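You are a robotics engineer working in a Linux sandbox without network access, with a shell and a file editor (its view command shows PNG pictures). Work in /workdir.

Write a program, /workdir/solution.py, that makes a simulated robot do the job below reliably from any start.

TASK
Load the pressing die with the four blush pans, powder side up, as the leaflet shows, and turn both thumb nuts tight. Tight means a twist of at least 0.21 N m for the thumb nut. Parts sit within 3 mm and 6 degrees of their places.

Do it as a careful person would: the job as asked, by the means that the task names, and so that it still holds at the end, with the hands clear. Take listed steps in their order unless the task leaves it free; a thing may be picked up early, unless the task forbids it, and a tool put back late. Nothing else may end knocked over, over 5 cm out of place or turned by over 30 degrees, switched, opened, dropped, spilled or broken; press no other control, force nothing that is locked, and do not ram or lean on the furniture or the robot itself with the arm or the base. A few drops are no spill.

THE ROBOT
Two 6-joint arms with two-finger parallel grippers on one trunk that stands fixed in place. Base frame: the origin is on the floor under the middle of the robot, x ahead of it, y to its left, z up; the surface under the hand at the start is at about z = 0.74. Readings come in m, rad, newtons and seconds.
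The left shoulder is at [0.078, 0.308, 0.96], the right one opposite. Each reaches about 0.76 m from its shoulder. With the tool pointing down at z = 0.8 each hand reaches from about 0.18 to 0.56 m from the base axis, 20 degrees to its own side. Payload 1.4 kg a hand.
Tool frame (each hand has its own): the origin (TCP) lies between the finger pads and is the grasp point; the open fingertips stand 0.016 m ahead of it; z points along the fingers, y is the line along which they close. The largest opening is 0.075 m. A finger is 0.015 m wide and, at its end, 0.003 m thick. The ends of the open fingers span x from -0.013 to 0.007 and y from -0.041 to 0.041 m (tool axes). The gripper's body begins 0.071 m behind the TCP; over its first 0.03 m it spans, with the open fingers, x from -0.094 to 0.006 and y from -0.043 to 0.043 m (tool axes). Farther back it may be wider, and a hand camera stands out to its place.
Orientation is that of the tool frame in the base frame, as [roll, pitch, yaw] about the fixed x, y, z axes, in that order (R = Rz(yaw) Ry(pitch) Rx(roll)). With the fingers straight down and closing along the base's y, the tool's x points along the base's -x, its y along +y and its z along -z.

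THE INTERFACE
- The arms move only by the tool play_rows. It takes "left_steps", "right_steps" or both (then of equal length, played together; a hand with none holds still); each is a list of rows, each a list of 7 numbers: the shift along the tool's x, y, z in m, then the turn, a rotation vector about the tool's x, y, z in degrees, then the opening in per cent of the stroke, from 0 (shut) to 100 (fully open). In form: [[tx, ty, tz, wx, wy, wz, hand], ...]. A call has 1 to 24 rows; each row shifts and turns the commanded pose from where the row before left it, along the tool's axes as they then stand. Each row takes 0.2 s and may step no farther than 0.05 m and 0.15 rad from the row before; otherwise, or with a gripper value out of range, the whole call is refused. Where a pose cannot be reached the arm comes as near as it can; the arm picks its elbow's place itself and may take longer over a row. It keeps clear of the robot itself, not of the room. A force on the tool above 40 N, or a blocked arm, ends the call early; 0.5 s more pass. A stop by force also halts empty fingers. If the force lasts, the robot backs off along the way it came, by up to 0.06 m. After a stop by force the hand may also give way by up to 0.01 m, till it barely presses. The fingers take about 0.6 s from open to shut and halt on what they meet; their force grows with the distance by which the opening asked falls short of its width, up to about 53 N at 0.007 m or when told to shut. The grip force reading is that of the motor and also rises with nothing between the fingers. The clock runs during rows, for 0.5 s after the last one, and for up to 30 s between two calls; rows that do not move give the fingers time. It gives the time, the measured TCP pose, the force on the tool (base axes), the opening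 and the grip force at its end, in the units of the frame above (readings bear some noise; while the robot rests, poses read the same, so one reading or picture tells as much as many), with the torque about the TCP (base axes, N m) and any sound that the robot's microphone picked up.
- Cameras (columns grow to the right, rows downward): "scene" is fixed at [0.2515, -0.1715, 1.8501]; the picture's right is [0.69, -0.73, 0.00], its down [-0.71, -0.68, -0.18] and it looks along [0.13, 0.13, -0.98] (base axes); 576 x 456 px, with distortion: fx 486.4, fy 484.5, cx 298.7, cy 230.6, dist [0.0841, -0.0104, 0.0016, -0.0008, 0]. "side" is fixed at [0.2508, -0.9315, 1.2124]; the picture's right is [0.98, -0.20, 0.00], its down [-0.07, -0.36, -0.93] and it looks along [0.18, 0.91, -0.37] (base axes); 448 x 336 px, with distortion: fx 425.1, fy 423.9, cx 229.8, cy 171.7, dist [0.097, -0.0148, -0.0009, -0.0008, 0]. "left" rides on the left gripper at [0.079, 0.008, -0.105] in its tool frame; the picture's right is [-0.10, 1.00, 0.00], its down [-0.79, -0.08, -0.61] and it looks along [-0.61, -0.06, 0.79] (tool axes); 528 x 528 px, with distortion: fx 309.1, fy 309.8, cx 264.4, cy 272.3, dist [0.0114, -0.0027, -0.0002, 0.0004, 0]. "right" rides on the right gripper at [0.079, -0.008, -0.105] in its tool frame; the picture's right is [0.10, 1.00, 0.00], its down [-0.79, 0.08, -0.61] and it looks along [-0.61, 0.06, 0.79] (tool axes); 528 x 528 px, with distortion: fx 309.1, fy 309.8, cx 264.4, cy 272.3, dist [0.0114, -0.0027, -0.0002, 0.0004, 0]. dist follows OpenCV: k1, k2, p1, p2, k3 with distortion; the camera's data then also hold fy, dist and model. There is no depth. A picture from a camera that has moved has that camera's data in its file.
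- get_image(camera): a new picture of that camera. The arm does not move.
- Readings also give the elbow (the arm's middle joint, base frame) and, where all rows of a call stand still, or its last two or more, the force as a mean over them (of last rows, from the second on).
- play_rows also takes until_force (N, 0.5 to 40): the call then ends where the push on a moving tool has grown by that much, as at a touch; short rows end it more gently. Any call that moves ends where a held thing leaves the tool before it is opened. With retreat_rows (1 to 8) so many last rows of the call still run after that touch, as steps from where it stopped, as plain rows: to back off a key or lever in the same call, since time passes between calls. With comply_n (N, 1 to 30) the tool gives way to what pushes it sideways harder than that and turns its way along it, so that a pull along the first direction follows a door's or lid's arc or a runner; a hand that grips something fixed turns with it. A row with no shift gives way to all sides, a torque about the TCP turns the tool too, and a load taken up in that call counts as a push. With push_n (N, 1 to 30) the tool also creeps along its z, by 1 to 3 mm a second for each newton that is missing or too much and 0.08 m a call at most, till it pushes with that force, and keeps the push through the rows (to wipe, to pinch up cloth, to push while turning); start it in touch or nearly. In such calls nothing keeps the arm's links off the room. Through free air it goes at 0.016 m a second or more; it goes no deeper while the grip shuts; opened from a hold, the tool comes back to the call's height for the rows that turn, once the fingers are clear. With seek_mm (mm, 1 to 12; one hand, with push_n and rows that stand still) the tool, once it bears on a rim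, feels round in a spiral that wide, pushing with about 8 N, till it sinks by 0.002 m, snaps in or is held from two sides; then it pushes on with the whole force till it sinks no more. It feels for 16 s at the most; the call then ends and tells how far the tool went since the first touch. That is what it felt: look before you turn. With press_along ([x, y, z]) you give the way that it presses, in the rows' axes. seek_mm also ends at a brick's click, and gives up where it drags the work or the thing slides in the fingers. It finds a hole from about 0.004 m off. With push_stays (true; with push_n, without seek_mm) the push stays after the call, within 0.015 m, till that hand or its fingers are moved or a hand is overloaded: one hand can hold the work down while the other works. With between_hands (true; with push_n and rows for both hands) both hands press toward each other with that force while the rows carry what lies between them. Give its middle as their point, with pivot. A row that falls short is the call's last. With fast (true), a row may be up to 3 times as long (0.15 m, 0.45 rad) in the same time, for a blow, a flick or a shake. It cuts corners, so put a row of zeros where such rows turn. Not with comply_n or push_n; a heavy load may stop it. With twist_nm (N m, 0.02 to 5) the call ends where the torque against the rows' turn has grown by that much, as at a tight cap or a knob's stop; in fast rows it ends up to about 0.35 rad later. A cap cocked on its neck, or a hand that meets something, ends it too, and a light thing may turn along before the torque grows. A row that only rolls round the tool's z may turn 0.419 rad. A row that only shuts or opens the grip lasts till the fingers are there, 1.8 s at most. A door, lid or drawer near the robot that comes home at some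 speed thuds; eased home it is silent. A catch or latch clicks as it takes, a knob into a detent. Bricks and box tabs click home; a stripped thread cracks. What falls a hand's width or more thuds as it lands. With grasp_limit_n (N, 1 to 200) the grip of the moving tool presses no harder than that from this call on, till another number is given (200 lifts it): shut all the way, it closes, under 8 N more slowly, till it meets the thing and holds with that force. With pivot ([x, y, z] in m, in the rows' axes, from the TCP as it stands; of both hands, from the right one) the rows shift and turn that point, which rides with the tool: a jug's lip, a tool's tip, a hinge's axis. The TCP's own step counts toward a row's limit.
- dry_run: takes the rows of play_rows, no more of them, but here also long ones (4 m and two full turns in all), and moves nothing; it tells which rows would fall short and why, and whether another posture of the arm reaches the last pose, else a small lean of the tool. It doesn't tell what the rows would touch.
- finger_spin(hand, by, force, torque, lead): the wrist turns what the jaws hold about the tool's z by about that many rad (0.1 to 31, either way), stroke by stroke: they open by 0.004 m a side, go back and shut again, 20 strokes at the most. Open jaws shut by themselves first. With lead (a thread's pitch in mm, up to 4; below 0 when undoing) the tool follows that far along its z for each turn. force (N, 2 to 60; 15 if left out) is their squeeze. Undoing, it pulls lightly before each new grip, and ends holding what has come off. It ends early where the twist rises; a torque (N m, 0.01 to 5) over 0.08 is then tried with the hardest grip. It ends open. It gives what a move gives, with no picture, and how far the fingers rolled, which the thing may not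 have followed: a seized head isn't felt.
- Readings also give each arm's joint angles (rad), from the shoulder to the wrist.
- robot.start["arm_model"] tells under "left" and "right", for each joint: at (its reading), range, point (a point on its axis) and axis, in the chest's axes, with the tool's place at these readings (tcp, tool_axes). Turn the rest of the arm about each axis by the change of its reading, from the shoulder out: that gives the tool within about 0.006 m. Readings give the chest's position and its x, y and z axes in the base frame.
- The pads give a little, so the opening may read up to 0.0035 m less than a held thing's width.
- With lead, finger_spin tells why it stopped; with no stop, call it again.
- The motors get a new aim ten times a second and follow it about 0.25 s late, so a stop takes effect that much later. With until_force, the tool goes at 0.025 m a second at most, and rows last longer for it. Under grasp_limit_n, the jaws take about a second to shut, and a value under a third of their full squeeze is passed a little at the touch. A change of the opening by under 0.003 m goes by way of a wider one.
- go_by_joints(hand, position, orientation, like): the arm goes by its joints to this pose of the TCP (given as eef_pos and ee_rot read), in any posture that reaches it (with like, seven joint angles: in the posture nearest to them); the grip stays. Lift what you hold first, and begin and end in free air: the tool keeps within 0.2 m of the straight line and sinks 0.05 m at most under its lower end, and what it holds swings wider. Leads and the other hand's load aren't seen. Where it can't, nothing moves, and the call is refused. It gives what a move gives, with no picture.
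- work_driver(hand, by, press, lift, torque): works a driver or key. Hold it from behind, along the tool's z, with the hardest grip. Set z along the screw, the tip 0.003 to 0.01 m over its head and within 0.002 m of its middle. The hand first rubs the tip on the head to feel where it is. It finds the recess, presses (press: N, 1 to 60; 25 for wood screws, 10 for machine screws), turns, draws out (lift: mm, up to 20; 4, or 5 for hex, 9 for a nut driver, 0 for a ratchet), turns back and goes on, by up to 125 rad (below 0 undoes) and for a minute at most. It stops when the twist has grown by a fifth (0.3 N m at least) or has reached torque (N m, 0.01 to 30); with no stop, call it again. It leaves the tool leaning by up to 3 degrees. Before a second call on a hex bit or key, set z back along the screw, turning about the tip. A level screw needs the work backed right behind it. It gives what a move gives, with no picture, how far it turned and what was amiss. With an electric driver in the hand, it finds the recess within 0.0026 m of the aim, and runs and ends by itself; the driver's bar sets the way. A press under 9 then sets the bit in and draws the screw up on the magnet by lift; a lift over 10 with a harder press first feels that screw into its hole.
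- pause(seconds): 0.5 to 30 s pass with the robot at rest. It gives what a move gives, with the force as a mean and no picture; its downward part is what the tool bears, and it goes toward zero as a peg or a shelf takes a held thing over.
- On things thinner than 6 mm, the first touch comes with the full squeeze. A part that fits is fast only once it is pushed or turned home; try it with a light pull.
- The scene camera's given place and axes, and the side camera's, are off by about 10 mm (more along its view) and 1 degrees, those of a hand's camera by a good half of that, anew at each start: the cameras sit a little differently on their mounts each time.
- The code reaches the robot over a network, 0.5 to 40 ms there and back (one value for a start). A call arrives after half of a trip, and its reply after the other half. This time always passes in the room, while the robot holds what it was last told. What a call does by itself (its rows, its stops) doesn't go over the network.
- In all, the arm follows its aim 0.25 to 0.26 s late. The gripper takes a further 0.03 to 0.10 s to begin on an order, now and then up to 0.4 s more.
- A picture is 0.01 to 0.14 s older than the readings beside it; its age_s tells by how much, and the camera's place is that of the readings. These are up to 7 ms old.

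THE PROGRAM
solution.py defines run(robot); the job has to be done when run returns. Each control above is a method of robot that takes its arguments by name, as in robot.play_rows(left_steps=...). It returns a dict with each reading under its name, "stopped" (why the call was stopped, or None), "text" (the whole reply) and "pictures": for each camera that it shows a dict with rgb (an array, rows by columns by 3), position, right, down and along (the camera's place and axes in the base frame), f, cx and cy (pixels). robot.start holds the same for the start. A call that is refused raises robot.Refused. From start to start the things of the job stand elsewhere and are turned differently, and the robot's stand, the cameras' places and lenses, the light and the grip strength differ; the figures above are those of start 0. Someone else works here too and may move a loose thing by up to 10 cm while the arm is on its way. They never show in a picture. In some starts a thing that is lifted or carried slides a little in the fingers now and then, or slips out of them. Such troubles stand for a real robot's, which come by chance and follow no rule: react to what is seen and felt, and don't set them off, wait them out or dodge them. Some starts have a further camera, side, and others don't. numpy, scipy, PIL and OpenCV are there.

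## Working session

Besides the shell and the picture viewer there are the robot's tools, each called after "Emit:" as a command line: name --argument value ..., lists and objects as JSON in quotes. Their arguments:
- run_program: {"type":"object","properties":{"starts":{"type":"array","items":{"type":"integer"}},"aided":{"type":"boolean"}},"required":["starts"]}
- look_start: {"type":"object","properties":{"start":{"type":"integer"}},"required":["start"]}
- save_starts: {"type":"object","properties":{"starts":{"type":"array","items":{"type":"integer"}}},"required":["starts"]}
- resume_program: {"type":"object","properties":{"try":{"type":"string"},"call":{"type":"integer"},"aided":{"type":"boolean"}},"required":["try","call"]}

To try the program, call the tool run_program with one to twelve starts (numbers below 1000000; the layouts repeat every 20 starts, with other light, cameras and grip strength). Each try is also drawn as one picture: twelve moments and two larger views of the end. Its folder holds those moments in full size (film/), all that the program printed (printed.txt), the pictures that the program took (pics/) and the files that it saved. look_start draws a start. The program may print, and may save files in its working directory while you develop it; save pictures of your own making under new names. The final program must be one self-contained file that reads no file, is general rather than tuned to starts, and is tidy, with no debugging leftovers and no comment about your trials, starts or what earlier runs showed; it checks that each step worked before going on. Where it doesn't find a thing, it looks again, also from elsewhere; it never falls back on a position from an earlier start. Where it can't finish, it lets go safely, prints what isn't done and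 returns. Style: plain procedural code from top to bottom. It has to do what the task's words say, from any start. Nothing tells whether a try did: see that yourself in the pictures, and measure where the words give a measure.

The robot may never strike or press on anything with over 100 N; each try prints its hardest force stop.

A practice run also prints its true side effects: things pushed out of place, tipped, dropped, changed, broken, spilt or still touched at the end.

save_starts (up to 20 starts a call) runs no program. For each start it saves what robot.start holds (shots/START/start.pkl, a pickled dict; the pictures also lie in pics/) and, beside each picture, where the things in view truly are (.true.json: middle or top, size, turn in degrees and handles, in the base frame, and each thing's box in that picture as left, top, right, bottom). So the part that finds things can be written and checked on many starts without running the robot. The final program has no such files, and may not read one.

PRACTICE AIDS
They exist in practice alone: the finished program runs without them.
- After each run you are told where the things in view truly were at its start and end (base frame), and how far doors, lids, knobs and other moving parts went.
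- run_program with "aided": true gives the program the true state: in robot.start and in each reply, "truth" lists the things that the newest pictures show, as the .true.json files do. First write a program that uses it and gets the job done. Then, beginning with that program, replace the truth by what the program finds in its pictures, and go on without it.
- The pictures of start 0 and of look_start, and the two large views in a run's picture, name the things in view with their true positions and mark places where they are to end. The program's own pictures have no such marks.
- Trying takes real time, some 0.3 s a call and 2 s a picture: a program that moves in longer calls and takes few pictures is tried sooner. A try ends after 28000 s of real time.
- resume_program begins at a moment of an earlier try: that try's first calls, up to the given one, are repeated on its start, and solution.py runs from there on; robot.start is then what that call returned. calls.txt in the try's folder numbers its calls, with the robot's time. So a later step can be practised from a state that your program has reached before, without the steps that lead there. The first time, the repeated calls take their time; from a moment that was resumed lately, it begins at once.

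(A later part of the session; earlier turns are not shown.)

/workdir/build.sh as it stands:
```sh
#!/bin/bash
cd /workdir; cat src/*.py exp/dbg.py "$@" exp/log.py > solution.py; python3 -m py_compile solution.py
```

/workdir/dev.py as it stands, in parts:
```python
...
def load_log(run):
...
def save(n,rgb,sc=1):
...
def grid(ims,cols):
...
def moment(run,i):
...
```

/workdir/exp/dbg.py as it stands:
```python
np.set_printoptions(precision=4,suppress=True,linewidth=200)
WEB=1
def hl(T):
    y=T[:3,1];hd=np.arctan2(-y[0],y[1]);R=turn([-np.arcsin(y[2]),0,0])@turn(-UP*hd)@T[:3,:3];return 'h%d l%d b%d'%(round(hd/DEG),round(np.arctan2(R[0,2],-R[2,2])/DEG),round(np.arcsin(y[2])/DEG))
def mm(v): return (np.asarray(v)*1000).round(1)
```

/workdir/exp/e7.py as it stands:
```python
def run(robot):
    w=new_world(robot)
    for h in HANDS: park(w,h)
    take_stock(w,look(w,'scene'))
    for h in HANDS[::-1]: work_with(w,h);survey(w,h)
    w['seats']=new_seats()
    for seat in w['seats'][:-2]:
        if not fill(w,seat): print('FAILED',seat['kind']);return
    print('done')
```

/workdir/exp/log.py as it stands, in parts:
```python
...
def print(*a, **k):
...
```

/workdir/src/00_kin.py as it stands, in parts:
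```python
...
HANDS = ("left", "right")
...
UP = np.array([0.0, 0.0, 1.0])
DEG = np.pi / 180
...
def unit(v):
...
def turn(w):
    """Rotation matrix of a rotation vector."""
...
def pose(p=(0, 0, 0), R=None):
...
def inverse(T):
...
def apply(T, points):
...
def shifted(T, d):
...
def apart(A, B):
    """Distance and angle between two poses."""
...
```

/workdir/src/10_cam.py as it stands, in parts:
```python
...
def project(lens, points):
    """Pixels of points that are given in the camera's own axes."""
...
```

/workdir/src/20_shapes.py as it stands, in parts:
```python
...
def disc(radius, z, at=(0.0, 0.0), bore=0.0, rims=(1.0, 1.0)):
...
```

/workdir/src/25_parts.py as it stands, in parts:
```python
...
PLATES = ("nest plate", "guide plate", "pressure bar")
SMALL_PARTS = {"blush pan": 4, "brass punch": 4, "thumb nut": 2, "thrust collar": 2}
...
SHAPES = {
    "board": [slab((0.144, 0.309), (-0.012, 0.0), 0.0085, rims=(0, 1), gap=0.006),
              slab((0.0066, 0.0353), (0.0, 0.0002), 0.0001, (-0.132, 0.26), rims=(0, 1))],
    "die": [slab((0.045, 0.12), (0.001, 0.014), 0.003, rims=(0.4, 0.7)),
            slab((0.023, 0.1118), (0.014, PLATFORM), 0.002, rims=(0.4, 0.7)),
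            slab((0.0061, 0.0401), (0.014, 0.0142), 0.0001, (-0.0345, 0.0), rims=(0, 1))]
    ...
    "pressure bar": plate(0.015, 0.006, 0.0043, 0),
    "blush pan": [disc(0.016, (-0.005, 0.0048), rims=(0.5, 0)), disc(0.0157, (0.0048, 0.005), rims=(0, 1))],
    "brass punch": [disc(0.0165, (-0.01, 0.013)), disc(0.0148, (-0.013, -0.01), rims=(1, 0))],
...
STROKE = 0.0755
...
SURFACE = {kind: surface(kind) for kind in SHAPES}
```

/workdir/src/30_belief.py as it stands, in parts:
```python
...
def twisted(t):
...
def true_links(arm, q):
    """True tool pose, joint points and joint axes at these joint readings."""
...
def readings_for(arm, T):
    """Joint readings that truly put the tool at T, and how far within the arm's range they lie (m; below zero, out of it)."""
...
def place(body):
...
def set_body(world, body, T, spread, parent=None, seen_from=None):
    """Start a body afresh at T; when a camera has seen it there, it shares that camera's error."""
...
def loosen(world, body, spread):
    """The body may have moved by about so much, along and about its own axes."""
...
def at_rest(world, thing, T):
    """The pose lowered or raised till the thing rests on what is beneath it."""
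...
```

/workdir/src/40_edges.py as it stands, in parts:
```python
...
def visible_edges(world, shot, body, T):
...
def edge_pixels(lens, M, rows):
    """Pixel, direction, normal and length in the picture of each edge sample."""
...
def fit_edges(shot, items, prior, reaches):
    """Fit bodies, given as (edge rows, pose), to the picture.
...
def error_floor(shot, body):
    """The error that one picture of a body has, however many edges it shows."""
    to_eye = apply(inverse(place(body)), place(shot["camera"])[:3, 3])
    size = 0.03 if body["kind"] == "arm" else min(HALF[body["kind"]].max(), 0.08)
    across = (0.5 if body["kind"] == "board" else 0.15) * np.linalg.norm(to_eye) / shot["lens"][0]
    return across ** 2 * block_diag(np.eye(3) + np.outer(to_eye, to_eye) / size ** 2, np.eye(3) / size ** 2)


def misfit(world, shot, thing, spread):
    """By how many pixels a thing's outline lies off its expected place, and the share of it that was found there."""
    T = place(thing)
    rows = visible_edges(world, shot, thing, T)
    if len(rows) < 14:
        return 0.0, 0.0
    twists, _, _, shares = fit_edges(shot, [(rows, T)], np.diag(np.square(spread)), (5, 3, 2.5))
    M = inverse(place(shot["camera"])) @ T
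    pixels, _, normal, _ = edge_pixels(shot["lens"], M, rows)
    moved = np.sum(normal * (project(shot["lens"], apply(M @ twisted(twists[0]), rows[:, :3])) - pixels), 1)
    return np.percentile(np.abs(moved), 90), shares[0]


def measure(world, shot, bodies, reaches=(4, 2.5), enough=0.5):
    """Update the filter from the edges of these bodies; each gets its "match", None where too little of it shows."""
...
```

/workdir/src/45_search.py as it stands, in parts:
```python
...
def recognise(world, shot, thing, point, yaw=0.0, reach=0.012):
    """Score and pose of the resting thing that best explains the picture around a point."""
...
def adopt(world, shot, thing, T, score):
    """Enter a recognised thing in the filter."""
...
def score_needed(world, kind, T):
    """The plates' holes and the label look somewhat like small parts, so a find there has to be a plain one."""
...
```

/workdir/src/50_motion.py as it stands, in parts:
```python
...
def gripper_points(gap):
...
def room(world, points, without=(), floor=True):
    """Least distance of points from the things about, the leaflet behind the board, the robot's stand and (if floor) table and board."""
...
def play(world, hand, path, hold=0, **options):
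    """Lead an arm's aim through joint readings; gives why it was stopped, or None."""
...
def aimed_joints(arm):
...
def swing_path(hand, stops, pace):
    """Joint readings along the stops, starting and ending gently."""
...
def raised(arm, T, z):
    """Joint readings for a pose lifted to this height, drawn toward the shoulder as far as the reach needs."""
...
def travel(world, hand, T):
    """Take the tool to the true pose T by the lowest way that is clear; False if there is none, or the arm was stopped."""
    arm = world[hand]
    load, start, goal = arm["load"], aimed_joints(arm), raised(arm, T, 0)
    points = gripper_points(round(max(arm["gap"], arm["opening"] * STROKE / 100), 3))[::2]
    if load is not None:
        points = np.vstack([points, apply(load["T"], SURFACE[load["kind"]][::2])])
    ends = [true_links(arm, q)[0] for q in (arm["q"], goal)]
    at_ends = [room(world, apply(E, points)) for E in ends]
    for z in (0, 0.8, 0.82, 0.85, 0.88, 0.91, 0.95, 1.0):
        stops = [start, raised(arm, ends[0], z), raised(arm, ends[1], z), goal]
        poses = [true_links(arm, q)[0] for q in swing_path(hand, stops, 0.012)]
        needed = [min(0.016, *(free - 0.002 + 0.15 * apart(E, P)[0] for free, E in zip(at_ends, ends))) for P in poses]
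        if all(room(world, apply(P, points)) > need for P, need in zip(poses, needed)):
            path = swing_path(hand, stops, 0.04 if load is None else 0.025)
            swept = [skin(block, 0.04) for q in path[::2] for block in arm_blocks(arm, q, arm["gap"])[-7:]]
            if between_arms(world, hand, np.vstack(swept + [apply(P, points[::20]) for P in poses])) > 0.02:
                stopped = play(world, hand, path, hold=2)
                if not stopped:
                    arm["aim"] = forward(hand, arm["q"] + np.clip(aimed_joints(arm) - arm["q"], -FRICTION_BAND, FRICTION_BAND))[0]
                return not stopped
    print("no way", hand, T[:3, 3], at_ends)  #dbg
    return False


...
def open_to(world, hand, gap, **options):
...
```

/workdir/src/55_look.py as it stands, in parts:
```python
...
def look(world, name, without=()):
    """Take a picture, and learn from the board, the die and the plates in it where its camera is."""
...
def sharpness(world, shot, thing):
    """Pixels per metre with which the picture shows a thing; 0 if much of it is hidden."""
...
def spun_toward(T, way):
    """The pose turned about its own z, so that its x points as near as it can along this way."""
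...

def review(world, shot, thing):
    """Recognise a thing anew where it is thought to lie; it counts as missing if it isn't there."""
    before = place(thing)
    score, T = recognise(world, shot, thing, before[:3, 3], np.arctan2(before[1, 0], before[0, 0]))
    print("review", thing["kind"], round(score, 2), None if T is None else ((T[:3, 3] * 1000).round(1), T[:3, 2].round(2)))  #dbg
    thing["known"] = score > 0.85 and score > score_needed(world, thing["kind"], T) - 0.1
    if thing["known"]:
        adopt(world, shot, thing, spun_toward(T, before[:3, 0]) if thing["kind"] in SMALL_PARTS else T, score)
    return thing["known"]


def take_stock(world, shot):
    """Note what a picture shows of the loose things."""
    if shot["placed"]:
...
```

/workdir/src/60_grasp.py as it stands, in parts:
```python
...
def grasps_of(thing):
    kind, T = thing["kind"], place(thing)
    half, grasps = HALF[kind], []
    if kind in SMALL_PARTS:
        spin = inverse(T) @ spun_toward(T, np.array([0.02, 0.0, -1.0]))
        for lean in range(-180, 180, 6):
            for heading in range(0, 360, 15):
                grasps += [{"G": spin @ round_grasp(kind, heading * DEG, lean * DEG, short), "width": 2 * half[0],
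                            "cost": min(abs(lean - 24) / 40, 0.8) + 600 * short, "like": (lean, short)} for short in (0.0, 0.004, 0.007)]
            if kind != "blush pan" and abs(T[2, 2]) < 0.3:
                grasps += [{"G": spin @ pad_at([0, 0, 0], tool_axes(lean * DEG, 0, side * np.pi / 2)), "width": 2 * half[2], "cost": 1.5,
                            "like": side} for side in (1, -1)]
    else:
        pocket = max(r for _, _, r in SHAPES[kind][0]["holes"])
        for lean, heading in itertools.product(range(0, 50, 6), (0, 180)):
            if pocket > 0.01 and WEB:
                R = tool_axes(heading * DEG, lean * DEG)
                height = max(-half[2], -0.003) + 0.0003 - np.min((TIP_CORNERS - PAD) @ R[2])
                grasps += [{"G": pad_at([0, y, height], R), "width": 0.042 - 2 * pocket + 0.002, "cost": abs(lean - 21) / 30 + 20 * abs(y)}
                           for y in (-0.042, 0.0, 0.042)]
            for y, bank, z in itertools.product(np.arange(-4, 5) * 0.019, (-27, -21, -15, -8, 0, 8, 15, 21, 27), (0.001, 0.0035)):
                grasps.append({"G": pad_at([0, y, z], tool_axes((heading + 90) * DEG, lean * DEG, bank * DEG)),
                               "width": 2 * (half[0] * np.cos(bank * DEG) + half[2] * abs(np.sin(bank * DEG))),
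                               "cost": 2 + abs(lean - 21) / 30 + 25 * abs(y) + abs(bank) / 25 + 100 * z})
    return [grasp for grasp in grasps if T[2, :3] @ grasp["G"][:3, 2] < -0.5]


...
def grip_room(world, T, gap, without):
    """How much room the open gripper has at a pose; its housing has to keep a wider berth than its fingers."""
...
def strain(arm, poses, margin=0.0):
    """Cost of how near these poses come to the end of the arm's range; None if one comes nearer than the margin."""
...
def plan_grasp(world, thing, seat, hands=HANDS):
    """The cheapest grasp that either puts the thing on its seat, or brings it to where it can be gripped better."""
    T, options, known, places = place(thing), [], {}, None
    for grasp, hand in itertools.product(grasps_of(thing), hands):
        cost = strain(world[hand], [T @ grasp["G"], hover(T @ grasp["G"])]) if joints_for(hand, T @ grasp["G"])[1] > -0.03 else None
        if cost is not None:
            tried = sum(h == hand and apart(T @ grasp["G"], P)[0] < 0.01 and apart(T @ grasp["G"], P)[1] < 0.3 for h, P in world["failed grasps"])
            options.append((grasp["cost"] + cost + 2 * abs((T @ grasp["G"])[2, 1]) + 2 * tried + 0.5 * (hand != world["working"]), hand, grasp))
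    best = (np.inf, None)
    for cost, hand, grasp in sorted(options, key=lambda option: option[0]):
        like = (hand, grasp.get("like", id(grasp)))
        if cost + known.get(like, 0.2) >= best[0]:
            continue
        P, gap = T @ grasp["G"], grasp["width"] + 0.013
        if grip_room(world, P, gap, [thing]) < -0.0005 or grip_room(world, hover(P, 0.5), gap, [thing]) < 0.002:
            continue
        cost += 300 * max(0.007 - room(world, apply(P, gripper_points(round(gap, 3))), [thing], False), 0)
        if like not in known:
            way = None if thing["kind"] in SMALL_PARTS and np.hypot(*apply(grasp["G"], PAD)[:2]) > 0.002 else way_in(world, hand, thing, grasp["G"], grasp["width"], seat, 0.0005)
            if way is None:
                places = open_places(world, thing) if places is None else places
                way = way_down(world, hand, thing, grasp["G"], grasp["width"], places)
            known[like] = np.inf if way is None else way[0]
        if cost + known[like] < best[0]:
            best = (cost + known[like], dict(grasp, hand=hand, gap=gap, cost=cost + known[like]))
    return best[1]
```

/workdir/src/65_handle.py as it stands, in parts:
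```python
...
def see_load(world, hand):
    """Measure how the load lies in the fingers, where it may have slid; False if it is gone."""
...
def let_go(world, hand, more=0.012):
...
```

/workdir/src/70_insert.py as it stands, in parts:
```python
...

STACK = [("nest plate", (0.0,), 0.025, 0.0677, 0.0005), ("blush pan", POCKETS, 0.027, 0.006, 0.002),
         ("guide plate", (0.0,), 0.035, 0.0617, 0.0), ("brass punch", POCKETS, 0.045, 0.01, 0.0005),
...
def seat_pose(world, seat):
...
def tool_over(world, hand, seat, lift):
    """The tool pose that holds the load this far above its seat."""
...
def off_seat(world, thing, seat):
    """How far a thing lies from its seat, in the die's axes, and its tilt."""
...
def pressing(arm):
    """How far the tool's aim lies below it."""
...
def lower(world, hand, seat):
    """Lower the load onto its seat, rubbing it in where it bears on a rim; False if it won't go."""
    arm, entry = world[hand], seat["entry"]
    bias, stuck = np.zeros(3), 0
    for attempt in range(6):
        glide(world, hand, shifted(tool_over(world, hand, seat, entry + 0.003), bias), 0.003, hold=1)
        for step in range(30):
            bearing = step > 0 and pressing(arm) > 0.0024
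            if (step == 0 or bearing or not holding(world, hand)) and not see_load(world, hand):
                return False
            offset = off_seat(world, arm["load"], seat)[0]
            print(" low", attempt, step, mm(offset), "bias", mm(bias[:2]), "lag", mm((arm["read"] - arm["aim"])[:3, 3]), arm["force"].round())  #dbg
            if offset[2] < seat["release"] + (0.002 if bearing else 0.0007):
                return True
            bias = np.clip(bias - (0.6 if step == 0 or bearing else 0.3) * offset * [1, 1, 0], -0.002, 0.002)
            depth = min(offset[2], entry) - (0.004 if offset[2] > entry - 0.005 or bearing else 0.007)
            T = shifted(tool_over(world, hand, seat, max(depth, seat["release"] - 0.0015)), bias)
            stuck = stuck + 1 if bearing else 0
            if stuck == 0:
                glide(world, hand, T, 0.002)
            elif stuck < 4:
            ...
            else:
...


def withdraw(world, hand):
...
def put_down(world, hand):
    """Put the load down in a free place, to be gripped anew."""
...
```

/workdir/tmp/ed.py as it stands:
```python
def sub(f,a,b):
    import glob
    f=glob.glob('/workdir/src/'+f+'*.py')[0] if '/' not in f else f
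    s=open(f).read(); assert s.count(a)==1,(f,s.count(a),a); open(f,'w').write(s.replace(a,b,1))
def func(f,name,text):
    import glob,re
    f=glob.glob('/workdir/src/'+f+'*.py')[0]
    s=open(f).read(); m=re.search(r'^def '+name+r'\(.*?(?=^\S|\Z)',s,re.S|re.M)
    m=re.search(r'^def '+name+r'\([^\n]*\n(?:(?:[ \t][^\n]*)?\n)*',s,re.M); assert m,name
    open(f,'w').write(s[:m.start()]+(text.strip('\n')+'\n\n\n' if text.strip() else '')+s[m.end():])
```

```bash
cd /workdir && cat > out.sh <<'E'
#!/bin/bash
# out.sh run [from] [to] [grep -v -E pattern]
awk -v a=${2:-28} -v b=${3:-99999} '{n=substr($1,2)+0; if((n>=a&&n<=b)||$1!~/^\[/)print}' /workdir/runs/$1/out.txt | grep -v -E "${4:-\] look}" | sed 's/array//g; s/\(\.[0-9][0-9][0-9]\)[0-9]*/\1/g; s/, / /g; s/-0\. /0 /g; s/-0\.\]/0]/g; s/\. / /g; s/\.\]/]/g; s/[()]//g; s/\b0\././g'
E
grep tray runs/014_start10/out.txt; ./out.sh 014_start10 28 9999 '\] look|load off [01]|review|gripped'
```

```text
[3] found tray 1.18 [474. -382. 757.] [0. 0. 1.]
[5] found tray 1.22 [479. -374. 757.] [0. -0. 1.]
[28] pick nest plate left [.551 .35 .763] h90 l24 b0 cost 1.2
[43] low 0 0 [-.9 .7 72.2] bias [0 0] lag [-1.1 .6 1.4] [0 1 0]
[44] low 0 1 [-.2 .5 65.1] bias [.5 -.4] lag [-.6 .9 1.4] [-1 1 -1]
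[45] low 0 2 [-.4 .4 63.3] bias [.6 -.6] lag [-.9 1 2.1] [0 0 0]
[46] low 0 3 [-.4 .3 60.9] bias [.7 -.7] lag [-1 1 1.6] [0 0 -1]
[47] low 0 4 [-.5 .2 55.7] bias [.8 -.8] lag [-1.3 1 1.8] [1 0 1]
[48] low 0 5 [.1 -.3 50 ] bias [1 -.8] lag [-.8 .6 1.3] [2 -1 0]
[49] low 0 6 [-.2 -.1 43.9] bias [1 -.8] lag [-1.1 .7 .9] [-1 1 0]
[50] low 0 7 [.2 -.1 39.1] bias [1 -.7] lag [-.7 .7 2.2] [0 0 0]
[51] low 0 8 [0 -.7 34.4] bias [1 -.7] lag [-.8 .1 2.3] [1 1 0]
[52] low 0 9 [-.3 .1 28.7] bias [1 -.5] lag [-1.2 .6 1.3] [0 0 -1]
[53] low 0 10 [-.3 -.5 22.9] bias [1.1 -.5] lag [-1.3 .1 1.2] [-3 1 0]
[54] low 0 11 [.2 .4 16.8] bias [1.2 -.4] lag [-.9 .7 .9] [1 0 1]
[56] low 0 12 [-.6 -.3 12.1] bias [1.1 -.5] lag [-1 .8 2.5] [0 0 0]
[57] low 0 13 [-.2 0 7.4] bias [1.5 -.3] lag [-1.5 .2 -.7] [2 0 -1]
[58] low 0 14 [-.2 -.5 .6] bias [1.5 -.3] lag [-1.7 -.2 .2] [-2 1 -1]
[62] seated? nest plate .3 .717
[62] pick blush pan left [.314 .026 .745] h-43 l42 b0 cost .8
[78] load off 2.2 share .79 .790 [-.1 -.6 0 16.3 -19.7 -15.2] gap 30.7
[78] low 0 0 [-.6 -1.8 11.2] bias [0 0] lag [-1.1 -1.2 1.7] [0 -1 0]
[80] low 0 1 [.6 0 4.5] bias [.4 1.1] lag [.5 -1.4 2.7] [-1 0 0]
[82] low 0 2 [1.4 .1 4.2] bias [0 1.1] lag [1.6 -1.4 4 ] [0 0 2]
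[84] low 0 3 [.7 .3 4.1] bias [-.9 1 ] lag [1.3 -1.6 3.9] [0 -1 1]
[86] low 0 4 [.4 .2 4.1] bias [-1.3 .9] lag [1.3 -1.7 3 ] [0 0 0]
[88] low 1 0 [-1.7 1.5 8.4] bias [-1.6 .7] lag [-.2 .4 .2] [1 0 -1]
[90] low 1 1 [-.1 -.5 5.4] bias [-.6 -.2] lag [.1 -.4 2.6] [1 -1 0]
[92] low 1 2 [1.1 -.3 4 ] bias [-.5 .1] lag [1.6 -.3 2.5] [-1 0 1]
[96] seated? blush pan .4 .878
[96] pick blush pan right [.523 -.18 .757] h15 l42 b0 cost 1.2
[113] low 0 0 [-2.2 .6 8.4] bias [0 0] lag [-1.6 -.2 -.6] [-2 -1 -1]
[114] low 0 1 [1.3 .7 3.3] bias [1.3 -.4] lag [-.1 1.1 1.4] [0 0 1]
[116] low 0 2 [1.5 1.1 3.5] bias [.9 -.6] lag [.6 1.5 2.5] [-2 0 1]
[120] seated? blush pan .7 .977
[120] pick blush pan right [.446 -.212 .757] h15 l36 b0 cost .6
[132] load off 3.6 share .92 .958 [-3.4 .2 2.5 -14.3 -7.7 -3.2] gap 30.7
[136] low 0 0 [-2.2 .2 9.2] bias [0 0] lag [-2.3 .3 0 ] [0 0 0]
[137] low 0 1 [1.4 1.4 3.8] bias [1.3 -.1] lag [0 1.4 1.9] [-2 -2 1]
[139] low 0 2 [2 2.4 3 ] bias [.9 -.5] lag [.8 1.9 2.6] [0 1 2]
[143] seated? blush pan .7 1.0
[143] pick blush pan left [.262 -.087 .745] h-61 l30 b0 cost 1.0
[148] pick blush pan left [.263 -.09 .744] h-65 l30 b0 cost .5
[160] no way left [.545 .030 .815] [np.float640.033 np.float640.012]
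[160] FAILED blush pan
```

```bash
cd /workdir && export OMP_NUM_THREADS=1 && ./out.sh 014_start10 120 139 '\] look| low' && python3 show.py 014_start10 c 124 132 139 75 84 116
```

```text
[120] seated? blush pan .7 .977
[120] pick blush pan right [.446 -.212 .757] h15 l36 b0 cost .6
[122] review blush pan 1.54 [445  -212.8 757.1] [0 0 1]
[129] gripped gap 30.7 of 32.0 off [0 .3 -.3] [.07 .03 .38] 26.3
[132] load off 3.6 share .92 .958 [-3.4 .2 2.5 -14.3 -7.7 -3.2] gap 30.7
[134] load off .4 share .94 .940 [0 .1 0 -.6 .7 .6] gap 30.7
[136] load off .7 share .99 .987 [0 -.1 0 3.5 -.2 -2.5] gap 30.7
[139] load off .5 share 1.00 .968 [0 0 0 2.7 -.7 -1.9] gap 30.7
```

View /workdir/tmp/a.png

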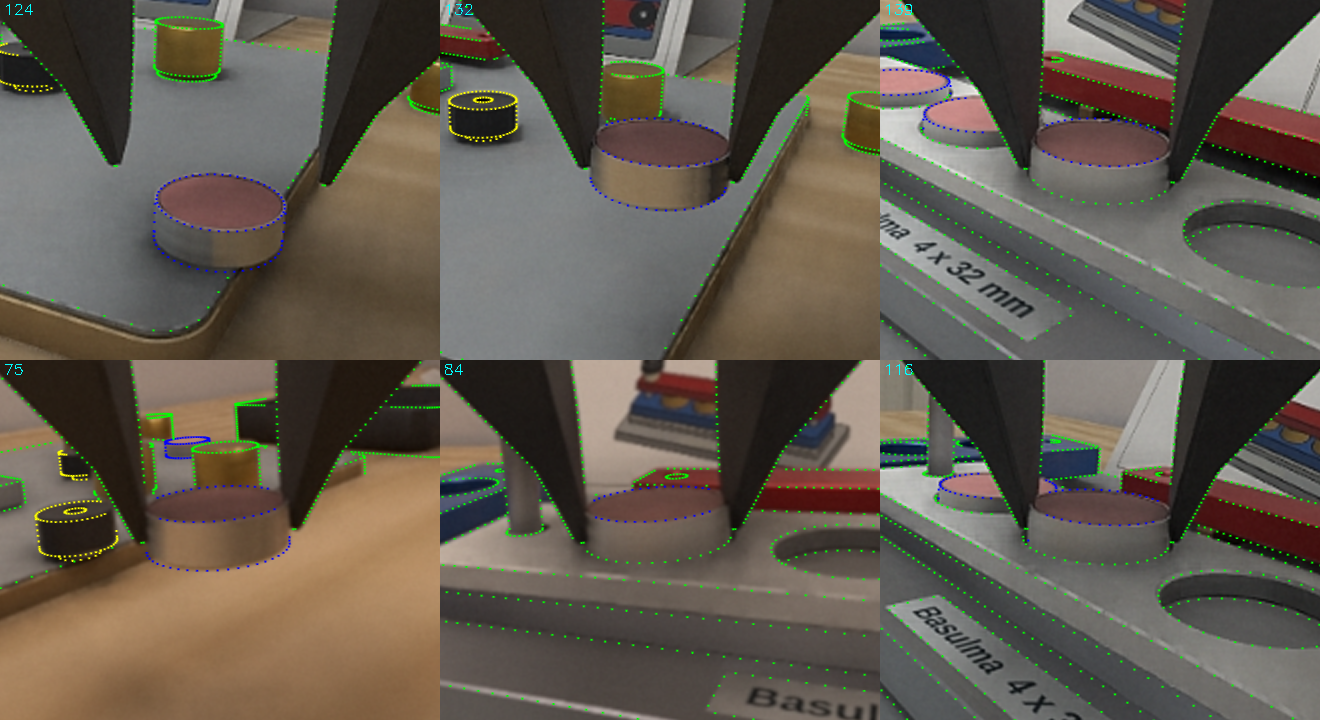

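```bash
cd /workdir && export OMP_NUM_THREADS=1 && cat > tmp/t2.py <<'E'
exec(open('/workdir/dev.py').read())
ims=[]
for i in (124,132,143):
    w,s=moment('014_start10',i);C=place(s['camera'])
    t=min([t for t in w['things'] if t['kind']=='blush pan'],key=lambda t:np.linalg.norm(place(t)[:3,3]-w['right']['T'][:3,3]))
    u,v=project(s['lens'],apply(inverse(C),place(t)[:3,3])).astype(int)
    ims.append(cv2.resize(np.clip(s['rgb']*1.4,0,255).astype('u1')[v-28:v+28,u-42:u+42][::-1,::-1],None,fx=5,fy=5,interpolation=cv2.INTER_CUBIC))
save('a',grid(ims,3))
E
python3 tmp/t2.py
```

```text
(no output)
```

View /workdir/tmp/a.png

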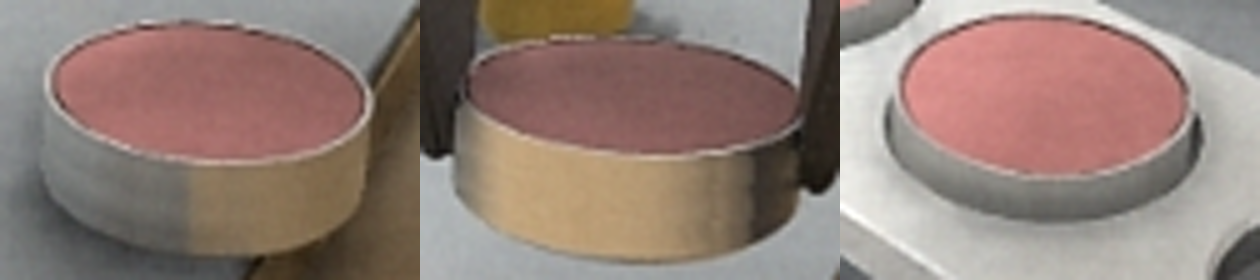

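```bash
cd /workdir && export OMP_NUM_THREADS=1 && cat > tmp/t_size.py <<'E'
exec(open('/workdir/dev.py').read())
def collect(runs,kind,dmax=.2):
    out=[]
    for run in runs:
        log,snaps=load_log(run)
        for i in sorted(snaps):
            w=pickle.loads(snaps[i]);c=list(log[i][2]['pictures'])[0]
            if c not in HANDS: continue
            C=place(w['cameras'][c])
            ks=[k for k,t in enumerate(w['things']) if t['kind']==kind and t['known'] and t['parent'] is None and place(t)[2,2]>.99 and np.linalg.norm(place(t)[:3,3]-C[:3,3])<dmax]
            if ks:
                w,s=moment(run,i)
                out+=[(run,i,w,s,w['things'][k]) for k in ks if sharpness(w,s,w['things'][k])]
    return out
def ratios(data):
    r=[]
    for run,i,w,s,t in data:
        T=place(t);C=place(s['camera'])[:3,3];z=at_rest(w,t,T)[2,3]
        for _ in range(2): f=fit_edges(s,[(visible_edges(w,s,t,T),T)],np.diag([.005]*3+[1e-4]*3)**2,(3,2.5));T=T@twisted(f[0][0])
        if f[3][0]>.6: r.append((100*((T[2,3]-C[2])/(z-C[2])-1),f[3][0]))
    return np.array(r)
if __name__=='__main__' and len(sys.argv)>1:
    for kind in SMALL_PARTS:
        r=ratios(collect(sys.argv[1:],kind))
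        if len(r): print(kind,len(r),np.percentile(r[:,0],[10,50,90]).round(2),r[:,1].mean().round(2))
E
cat > tmp/t3.py <<'E'
exec(open('/workdir/tmp/t_size.py').read())
d=collect(['011_start10','014_start10'],'blush pan')
for rt in (.0157,.0154,.0152,.015):
  for rb in (.016,.0157):
    SHAPES['blush pan']=[disc(0.016,(-0.0048,0.0048),rims=(0,0)),disc(rt,(0.0048,0.005),rims=(0,1)),disc(rb,(-.005,-.0048),rims=(.5,0))]
    r=ratios(d);print(rt,rb,len(r),np.percentile(r[:,0],[10,50,90]).round(2),r[:,1].mean().round(3))
E
python3 tmp/t3.py; python3 tmp/t_size.py 011_start10 014_start10
```

```text
0.0157 0.016 17 [-1.88  0.97  2.1 ] 0.817
0.0157 0.0157 17 [-1.76  0.7   2.18] 0.831
0.0154 0.016 17 [-3.56 -0.49  0.75] 0.814
0.0154 0.0157 17 [-3.68 -0.57  0.86] 0.822
0.0152 0.016 17 [-3.06 -1.37  0.31] 0.813
0.0152 0.0157 17 [-1.91 -1.13  0.46] 0.83
0.015 0.016 17 [-3.17 -2.21 -0.58] 0.798
0.015 0.0157 17 [-3.22 -2.08 -0.66] 0.817
blush pan 17 [-1.86  0.98  2.11] 0.81
```

```bash
cd /workdir && export OMP_NUM_THREADS=1 && cat > tmp/t4.py <<'E'
exec(open('/workdir/dev.py').read())
world,s=moment('014_start10',160);hand='left';arm=world[hand];seat=world['seats'][4]
T=tool_over(world,hand,seat,.02);print(hl(T),readings_for(arm,T))
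load, start, goal = arm["load"], aimed_joints(arm), raised(arm, T, 0)
points = gripper_points(round(max(arm["gap"], arm["opening"] * STROKE / 100), 3))[::2]
points = np.vstack([points, apply(load["T"], SURFACE[load["kind"]][::2])])
ends = [true_links(arm, q)[0] for q in (arm["q"], goal)]
for z in (.85,.88,.91,.95,1.):
    stops = [start, raised(arm, ends[0], z), raised(arm, ends[1], z), goal]
    poses = [true_links(arm, q)[0] for q in swing_path(hand, stops, 0.012)]
    print(z,true_links(arm,stops[2])[0][:3,3],[int(1000*room(world,apply(P,points))) for P in poses[-18:]])
E
python3 tmp/t4.py
```

```text
h-65 l30 b0 (array([ 0.4659,  0.9699,  1.081 ,  0.6439,  1.2713, -0.556 ]), np.float64(0.0389506552621618))
0.85 [0.5454 0.0304 0.85  ] [40, 40, 40, 40, 40, 40, 40, 31, 20, 11, 8, 6, 9, 15, 14, 14, 12, 12]
0.88 [0.5454 0.0304 0.88  ] [40, 40, 40, 40, 40, 36, 28, 23, 20, 19, 20, 18, 14, 14, 14, 14, 12, 12]
0.91 [0.5454 0.0304 0.91  ] [40, 40, 40, 40, 40, 40, 40, 40, 40, 37, 26, 17, 14, 14, 14, 13, 12, 12]
0.95 [0.541  0.0328 0.95  ] [40, 40, 40, 40, 40, 40, 40, 40, 40, 36, 25, 16, 13, 13, 13, 12, 12, 12]
1.0 [0.5148 0.0474 1.    ] [40, 40, 40, 40, 40, 40, 40, 40, 40, 37, 27, 18, 15, 15, 14, 14, 12, 12]
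```

```bash
cd /workdir && python3 - <<'E'
exec(open('tmp/ed.py').read())
sub('50','*(free - 0.002 + 0.15 * apart(E, P)[0] for','*(min(free - 0.002, 0.004) + 0.2 * np.hypot(*(E - P)[:2, 3]) for')
sub('25','''[disc(0.016, (-0.005, 0.0048), rims=(0.5, 0)), disc(0.0157, (0.0048, 0.005), rims=(0, 1))]''','''[disc(0.016, (-0.0048, 0.0048), rims=(0.5, 0)), disc(0.0154, (-0.005, 0.005), rims=(0, 1))]''')
sub('40','''    return across ** 2 * block_diag(np.eye(3) + np.outer(to_eye, to_eye) / size ** 2, np.eye(3) / size ** 2)''',
'''    depth = max(across / size, 0.02 * (body["kind"] in SMALL_PARTS)) * to_eye
    return block_diag(across ** 2 * np.eye(3) + np.outer(depth, depth), (across / size) ** 2 * np.eye(3))''')
sub('40','''    M = inverse(place(shot["camera"])) @ T
    pixels, _, normal, _ = edge_pixels(shot["lens"], M, rows)
    moved''','''    M = inverse(place(shot["camera"])) @ T
    view = unit(inverse(M)[:3, 3])
    twists[0, :3] -= np.clip(twists[0, :3] @ view, -0.004, 0.004) * view
    pixels, _, normal, _ = edge_pixels(shot["lens"], M, rows)
    moved''')
sub('60','min(abs(lean - 24) / 40, 0.8)','min(abs(lean - 15) / 18, 1.8)')
sub('60','"cost": 1.5,','"cost": 2.5,')
sub('70','0.027, 0.006, 0.002)','0.027, 0.006, 0.0027)')
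E
./build.sh exp/e7.py
```

```text
(no output)
```

Emit:
run_program --starts '[10]'

```text
start 10: the program ran to its end; ended at 436 s after 286 calls; force stops 0; side effects: none; picture: runs/015_start10/film.png
truly, at the start (base frame, m): nest plate middle [0.55, 0.352, 0.763], turned 0.0 degrees; guide plate middle [0.55, 0.268, 0.767], turned 0.0 degrees; pressure bar middle [0.65, 0.09, 0.766], turned -90.0 degrees; blush pan middle [0.259, -0.087, 0.745], turned -70.0 degrees; brass punch middle [0.594, -0.138, 0.765], turned 125.0 degrees; blush pan middle [0.316, 0.029, 0.745], turned 90.0 degrees; brass punch middle [0.417, -0.094, 0.765], turned 24.0 degrees; blush pan middle [0.446, -0.21, 0.757], turned -165.0 degrees; brass punch middle [0.652, -0.26, 0.753], turned -45.0 degrees; blush pan middle [0.528, -0.178, 0.757], turned -15.0 degrees; brass punch middle [0.471, -0.072, 0.765], turned 11.0 degrees; thrust collar middle [0.408, 0.169, 0.757], turned -140.0 degrees; thrust collar middle [0.33, 0.216, 0.745], turned -1.0 degrees; thumb nut middle [0.533, -0.091, 0.76], turned 92.0 degrees; thumb nut middle [0.411, 0.002, 0.76], turned 12.0 degrees; pink face cloth middle [0.256, -0.615, 0.761], its own corners [[0.233, -0.526, 0.743], [0.288, -0.619, 0.743], [0.258, -0.723, 0.743], [0.162, -0.572, 0.743]], 33% lying open
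truly, at the end (base frame, m): nest plate middle [0.545, 0.09, 0.777], turned -90.0 degrees; guide plate middle [0.545, 0.09, 0.787], turned 90.0 degrees; pressure bar middle [0.65, 0.09, 0.766], turned -90.0 degrees; blush pan middle [0.545, 0.027, 0.779], turned -70.0 degrees; brass punch middle [0.546, 0.07, 0.797], turned 155.0 degrees; blush pan middle [0.546, 0.153, 0.779], turned 80.0 degrees; brass punch middle [0.545, 0.111, 0.797], turned 24.0 degrees; blush pan middle [0.546, 0.069, 0.779], turned -146.0 degrees; brass punch middle [0.546, 0.027, 0.797], turned -45.0 degrees; blush pan middle [0.545, 0.111, 0.779], turned 13.0 degrees; brass punch middle [0.545, 0.153, 0.797], turned 60.0 degrees; thrust collar middle [0.408, 0.169, 0.757], turned -140.0 degrees; thrust collar middle [0.33, 0.216, 0.745], turned -1.0 degrees; thumb nut middle [0.533, -0.091, 0.76], turned 92.0 degrees; thumb nut middle [0.411, 0.002, 0.76], turned 12.0 degrees; die base middle [0.545, 0.09, 0.797], turned -90.0 degrees
[286] FAILED pressure bar cpu 55
```

```bash
cd /workdir && ./out.sh 015_start10 60 9999 '\] look|load off [01]|review|gripped| low 0 ([4-9]|1[0-9]) ' | cut -c1-110
```

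```text
[62] seated? nest plate .5 .717
[62] pick blush pan left [.315 .025 .745] h-44 l12 b0 cost 1.0
[76] low 0 0 [0 -.6 9.3] bias [0 0] lag [-.6 -.9 -.2] [0 0 -1]
[77] low 0 1 [-.1 -.9 3.3] bias [0 .4] lag [-.1 -1.3 1.4] [1 -1 4]
[81] seated? blush pan 1.0 .797
[81] pick blush pan right [.526 -.182 .757] h15 l42 b0 cost 2.3
[97] low 0 0 [-.2 -.3 9.6] bias [0 0] lag [.3 -1 .4] [0 0 0]
[98] low 0 1 [.6 .6 3.9] bias [.1 .2] lag [.5 .4 1.9] [0 1 1]
[99] low 0 2 [.8 1 2.8] bias [-.1 0 ] lag [.8 1 1.7] [-3 -2 2]
[103] seated? blush pan .8 1.0
[103] pick blush pan right [.444 -.212 .757] h15 l30 b0 cost 1.4
[118] low 0 0 [.4 .7 10.1] bias [0 0] lag [.3 .5 1 ] [-2 -2 0]
[119] low 0 1 [0 -.2 3.5] bias [-.2 -.4] lag [.2 .2 1.6] [2 2 3]
[120] low 0 2 [0 -.3 3.3] bias [-.2 -.4] lag [.2 0 2.1] [1 1 3]
[124] seated? blush pan .4 .951
[124] pick blush pan left [.259 -.088 .745] h-61 l30 b0 cost 1.7
[141] low 0 0 [-.8 -1.9 8.5] bias [0 0] lag [-.6 -.9 -.2] [0 0 0]
[142] low 0 1 [.5 0 2.6] bias [.5 1.1] lag [0 -1.2 .7] [0 -1 1]
[146] seated? blush pan .7 .850
[146] pick guide plate left [.552 .265 .767] h-90 l24 b0 cost 2.4
[165] low 0 0 [-2.4 -.4 63 ] bias [0 0] lag [-2.4 -.8 -1.7] [0 0 -2]
[166] low 0 1 [-.2 -.5 56.1] bias [1.4 .2] lag [-1.6 -.8 -1.6] [0 0 -2]
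[167] low 0 2 [.1 -.6 46.4] bias [1.5 .4] lag [-1.3 -1.1 -2.7] [2 -1 -2]
[168] low 0 3 [.4 -.1 36.9] bias [1.5 .6] lag [-1 -.8 -2.5] [1 0 -2]
[178] seated? guide plate .5 .861
[178] pick brass punch left [.471 -.075 .765] h-40 l24 b0 cost 1.0
[196] low 0 0 [-.3 -3.3 11 ] bias [0 0] lag [0 -2.3 -1.9] [-1 1 -2]
[197] low 0 1 [1.1 -.1 4.7] bias [.2 2 ] lag [.9 -2.2 -1.2] [-2 1 -1]
[198] low 0 2 [.7 -.5 -1.1] bias [-.1 2 ] lag [.8 -2.6 0 ] [0 0 1]
[202] seated? brass punch 1.1 .928
[202] pick brass punch left [.417 -.097 .765] h-57 l18 b0 cost .7
[220] low 0 0 [.2 -1.1 10.4] bias [0 0] lag [.1 -1.1 -3.2] [-3 1 -3]
[221] low 0 1 [1 -.9 4.1] bias [-.1 .6] lag [1.1 -1.8 -1.8] [-1 1 -1]
[222] low 0 2 [.8 -.8 .2] bias [-.4 .9] lag [1.2 -1.9 1.3] [1 0 6]
[226] seated? brass punch .7 .838
[226] pick brass punch right [.593 -.142 .765] h16 l36 b0 cost 2.0
[242] low 0 0 [-3.8 -3.6 10.8] bias [0 0] lag [-3 -3.4 -2.2] [0 0 -1]
[243] low 0 1 [.5 -.5 5.3] bias [2 2] lag [-1.3 -2.3 -.8] [-3 -1 -2]
[244] low 0 2 [.4 .6 1.1] bias [1.8 2 ] lag [-1.3 -1.3 -.3] [1 1 -1]
[248] seated? brass punch .5 .901
[248] pick brass punch right [.65 -.265 .753] h1 l36 b0 cost 2.6
[264] low 0 0 [-1.7 .1 12.2] bias [0 0] lag [-1.1 -.1 -.7] [-1 0 -1]
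[265] low 0 1 [-.1 0 6.5] bias [1 -.1] lag [-.9 .1 .5] [-1 -1 -2]
[266] low 0 2 [-.6 -.6 2.3] bias [1 -.1] lag [-1.4 -.4 -.3] [-2 -2 -2]
[267] low 0 3 [.9 -.5 -.1] bias [1.2 .1] lag [-.3 -.6 .9] [0 1 3]
[271] seated? brass punch .2 .774
[271] pick pressure bar left [.652 .086 .765] h-90 l24 b21 cost 6.3
[276] pick pressure bar left [.652 .08 .763] h-90 l36 b15 cost 7.7
[278] pick pressure bar left [.651 .086 .765] h-90 l24 b21 cost 5.8
[280] pick pressure bar left [.652 .079 .763] h90 l0 b-21 cost 8.5
[283] pick pressure bar left [.651 .086 .764] h-90 l18 b21 cost 6.4
[286] FAILED pressure bar
```

```bash
cd /workdir && python3 - <<'E'
exec(open('tmp/ed.py').read())
func('55','review','''
def review(world, shot, thing):
    """Recognise a thing anew where it is thought to lie; it counts as missing if it isn't there."""
    before = place(thing)
    if thing["kind"] in PLATES and measure(world, shot, [thing], (6, 4, 2.5), 0.6):
        return True
    score, T = recognise(world, shot, thing, before[:3, 3], np.arctan2(before[1, 0], before[0, 0]))
    print("review", thing["kind"], round(score, 2), None if T is None else ((T[:3, 3] * 1000).round(1), T[:3, 2].round(2)))  #dbg
    thing["known"] = score > 0.85 and score > score_needed(world, thing["kind"], T) - 0.1
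    if thing["known"]:
        adopt(world, shot, thing, spun_toward(T, before[:3, 0]) if thing["kind"] in SMALL_PARTS else T, score)
    return thing["known"]
''')
sub('70','''            bearing = step > 0 and pressing(arm) > 0.0024
''','''            bearing = step > 0 and pressing(arm) + bias[2] > 0.0024
''')
sub('70','''        for step in range(30):
''','''        bias[2] = np.clip(-pressing(arm), 0, 0.005)
        for step in range(30):
''')
sub('70','''bias = np.clip(bias - (0.6 if step == 0 or bearing else 0.3) * offset * [1, 1, 0], -0.002, 0.002)''','''bias[:2] = np.clip(bias[:2] - (0.6 if step == 0 or bearing else 0.3) * offset[:2], -0.003, 0.003)''')
sub('70','''        if way is None:
            put_down(world, hand)
''','''        if way is None:
            put_down(world, hand)
        elif seat["kind"] == "thumb nut":
            return screw_on(world, hand, seat)
''')
open('src/75_nuts.py','w').write('''# ---------------------------------------------------------------- the thumb nuts

def sweep_of(world, hand, nut, T, G):
    """The widest range of turns about a post (first and last, clockwise) through which the hand can hold the grasp G on a nut at T."""
    best, first = (0.0, 0.0), None
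    for yaw in np.arange(180, -181, -6) * DEG:
        P = T @ pose(R=turn(UP * yaw)) @ G
        if strain(world[hand], [P, shifted(P, 0.02 * UP)], 0.002) is None or grip_room(world, P, 0.042, [nut]) < 0.003:
            first = None
        else:
            first = yaw if first is None else first
            best = max(best, (first, yaw), key=lambda ends: ends[0] - ends[1])
    excess = max(best[0] - best[1] - 140 * DEG, 0) / 2
    return best[0] - excess, best[1] + excess


def swing(world, hand, T, G, first, last, step=0.14, **options):
    """Take the tool round the post from one turn to another."""
    yaws = np.linspace(first, last, int(abs(last - first) / step) + 2)[1:]
    return play(world, hand, [readings_for(world[hand], T @ pose(R=turn(UP * yaw)) @ G)[0] for yaw in yaws], **options)


def twist_on(world, hand, T):
    """The twist with which the hand turns the nut at T home."""
    arm = world[hand]
    return world["reply"][hand + "_wrist_torque"][2] + np.cross(arm["T"][:3, 3] - T[:3, 3], arm["force"])[2]


def screw_on(world, hand, seat):
    arm = world[hand]
    nut = arm["load"]
    loosen(world, nut, np.zeros(6))
    T = pose(seat_pose(world, seat)[:3, 3])
    spin = inverse(spun_toward(pose(), np.cross(inverse(nut["T"])[:3, 1], UP)))
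    first, last = sweep_of(world, hand, nut, T, spin @ inverse(nut["T"]))
    print("sweep", first / DEG, last / DEG, hl(spin @ inverse(nut["T"])))
    seat["T"] = inverse(place(world["die"])) @ T @ pose(R=turn(UP * first)) @ spin
    if not travel(world, hand, tool_over(world, hand, seat, seat["entry"] + 0.014)) or not see_load(world, hand):
        return False
    lower(world, hand, dict(seat, release=seat["entry"] - 0.0025))
    see_load(world, hand)
    lift = off_seat(world, nut, seat)[0][2]
    G = spin @ inverse(nut["T"])
    for k in range(40):
        stop = swing(world, hand, shifted(T, (lift - 0.002 * (k < 3)) * UP), G, first, last, hold=2, twist_nm=0.25)
        print("stroke", k, "twist %.2f" % twist_on(world, hand, T), arm["force"], "gap %.1f" % (1000 * arm["gap"]), mm(apart(arm["aim"], arm["read"])))
        if arm["load"] is not None:
            see_load(world, hand)
            print(mm(off_seat(world, nut, seat)[0]))
            let_go(world, hand)
        else:
            open_to(world, hand, 0.04)
        if stop and k > 3:
            break
        swing(world, hand, shifted(T, lift * UP), G, last, first, hold=1)
        shot = look(world, hand)
        set_body(world, nut, shifted(T, lift * UP), [0.0003, 0.0003, 0.002, 0.02, 0.02, 0], world["die"])
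        measure(world, shot, [nut], (6, 4, 2.5), 0.4)
        print(" nut", nut["match"], mm(off_seat(world, nut, seat)[0]), off_seat(world, nut, seat)[1])
        lift = off_seat(world, nut, seat)[0][2]
        open_to(world, hand, 0.0, grasp_limit_n=12.0)
    withdraw(world, hand)
    return True


''')
E
./build.sh exp/e7.py
```

```text
(no output)
```

Emit:
run_program --starts '[10]'

```text
start 10: the program ran to its end; ended at 667 s after 473 calls; force stops 0; side effects: none; picture: runs/016_start10/film.png
truly, at the start (base frame, m): nest plate middle [0.55, 0.352, 0.763], turned 0.0 degrees; guide plate middle [0.55, 0.268, 0.767], turned 0.0 degrees; pressure bar middle [0.65, 0.09, 0.766], turned -90.0 degrees; blush pan middle [0.259, -0.087, 0.745], turned -70.0 degrees; brass punch middle [0.594, -0.138, 0.765], turned 125.0 degrees; blush pan middle [0.316, 0.029, 0.745], turned 90.0 degrees; brass punch middle [0.417, -0.094, 0.765], turned 24.0 degrees; blush pan middle [0.446, -0.21, 0.757], turned -165.0 degrees; brass punch middle [0.652, -0.26, 0.753], turned -45.0 degrees; blush pan middle [0.528, -0.178, 0.757], turned -15.0 degrees; brass punch middle [0.471, -0.072, 0.765], turned 11.0 degrees; thrust collar middle [0.408, 0.169, 0.757], turned -140.0 degrees; thrust collar middle [0.33, 0.216, 0.745], turned -1.0 degrees; thumb nut middle [0.533, -0.091, 0.76], turned 92.0 degrees; thumb nut middle [0.411, 0.002, 0.76], turned 12.0 degrees; pink face cloth middle [0.256, -0.615, 0.761], its own corners [[0.233, -0.526, 0.743], [0.288, -0.619, 0.743], [0.258, -0.723, 0.743], [0.162, -0.572, 0.743]], 33% lying open
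truly, at the end (base frame, m): nest plate middle [0.545, 0.091, 0.777], turned -90.0 degrees; guide plate middle [0.545, 0.091, 0.787], turned 90.0 degrees; pressure bar middle [0.545, 0.091, 0.816], turned -90.0 degrees; blush pan middle [0.545, 0.028, 0.779], turned -72.0 degrees; brass punch middle [0.545, 0.07, 0.797], turned 144.0 degrees; blush pan middle [0.545, 0.153, 0.779], turned 80.0 degrees; brass punch middle [0.545, 0.111, 0.797], turned 34.0 degrees; blush pan middle [0.544, 0.069, 0.779], turned -145.0 degrees; brass punch middle [0.545, 0.028, 0.797], turned -45.0 degrees; blush pan middle [0.545, 0.111, 0.779], turned 15.0 degrees; brass punch middle [0.545, 0.154, 0.797], turned 60.0 degrees; thrust collar middle [0.546, 0.188, 0.827], turned -132.0 degrees; thrust collar middle [0.358, 0.171, 0.745], turned 15.0 degrees; thumb nut middle [0.533, -0.091, 0.76], turned 92.0 degrees; thumb nut middle [0.411, 0.002, 0.76], turned 12.0 degrees; die base middle [0.545, 0.09, 0.797], turned -90.0 degrees
[473] FAILED thrust collar cpu 57
```

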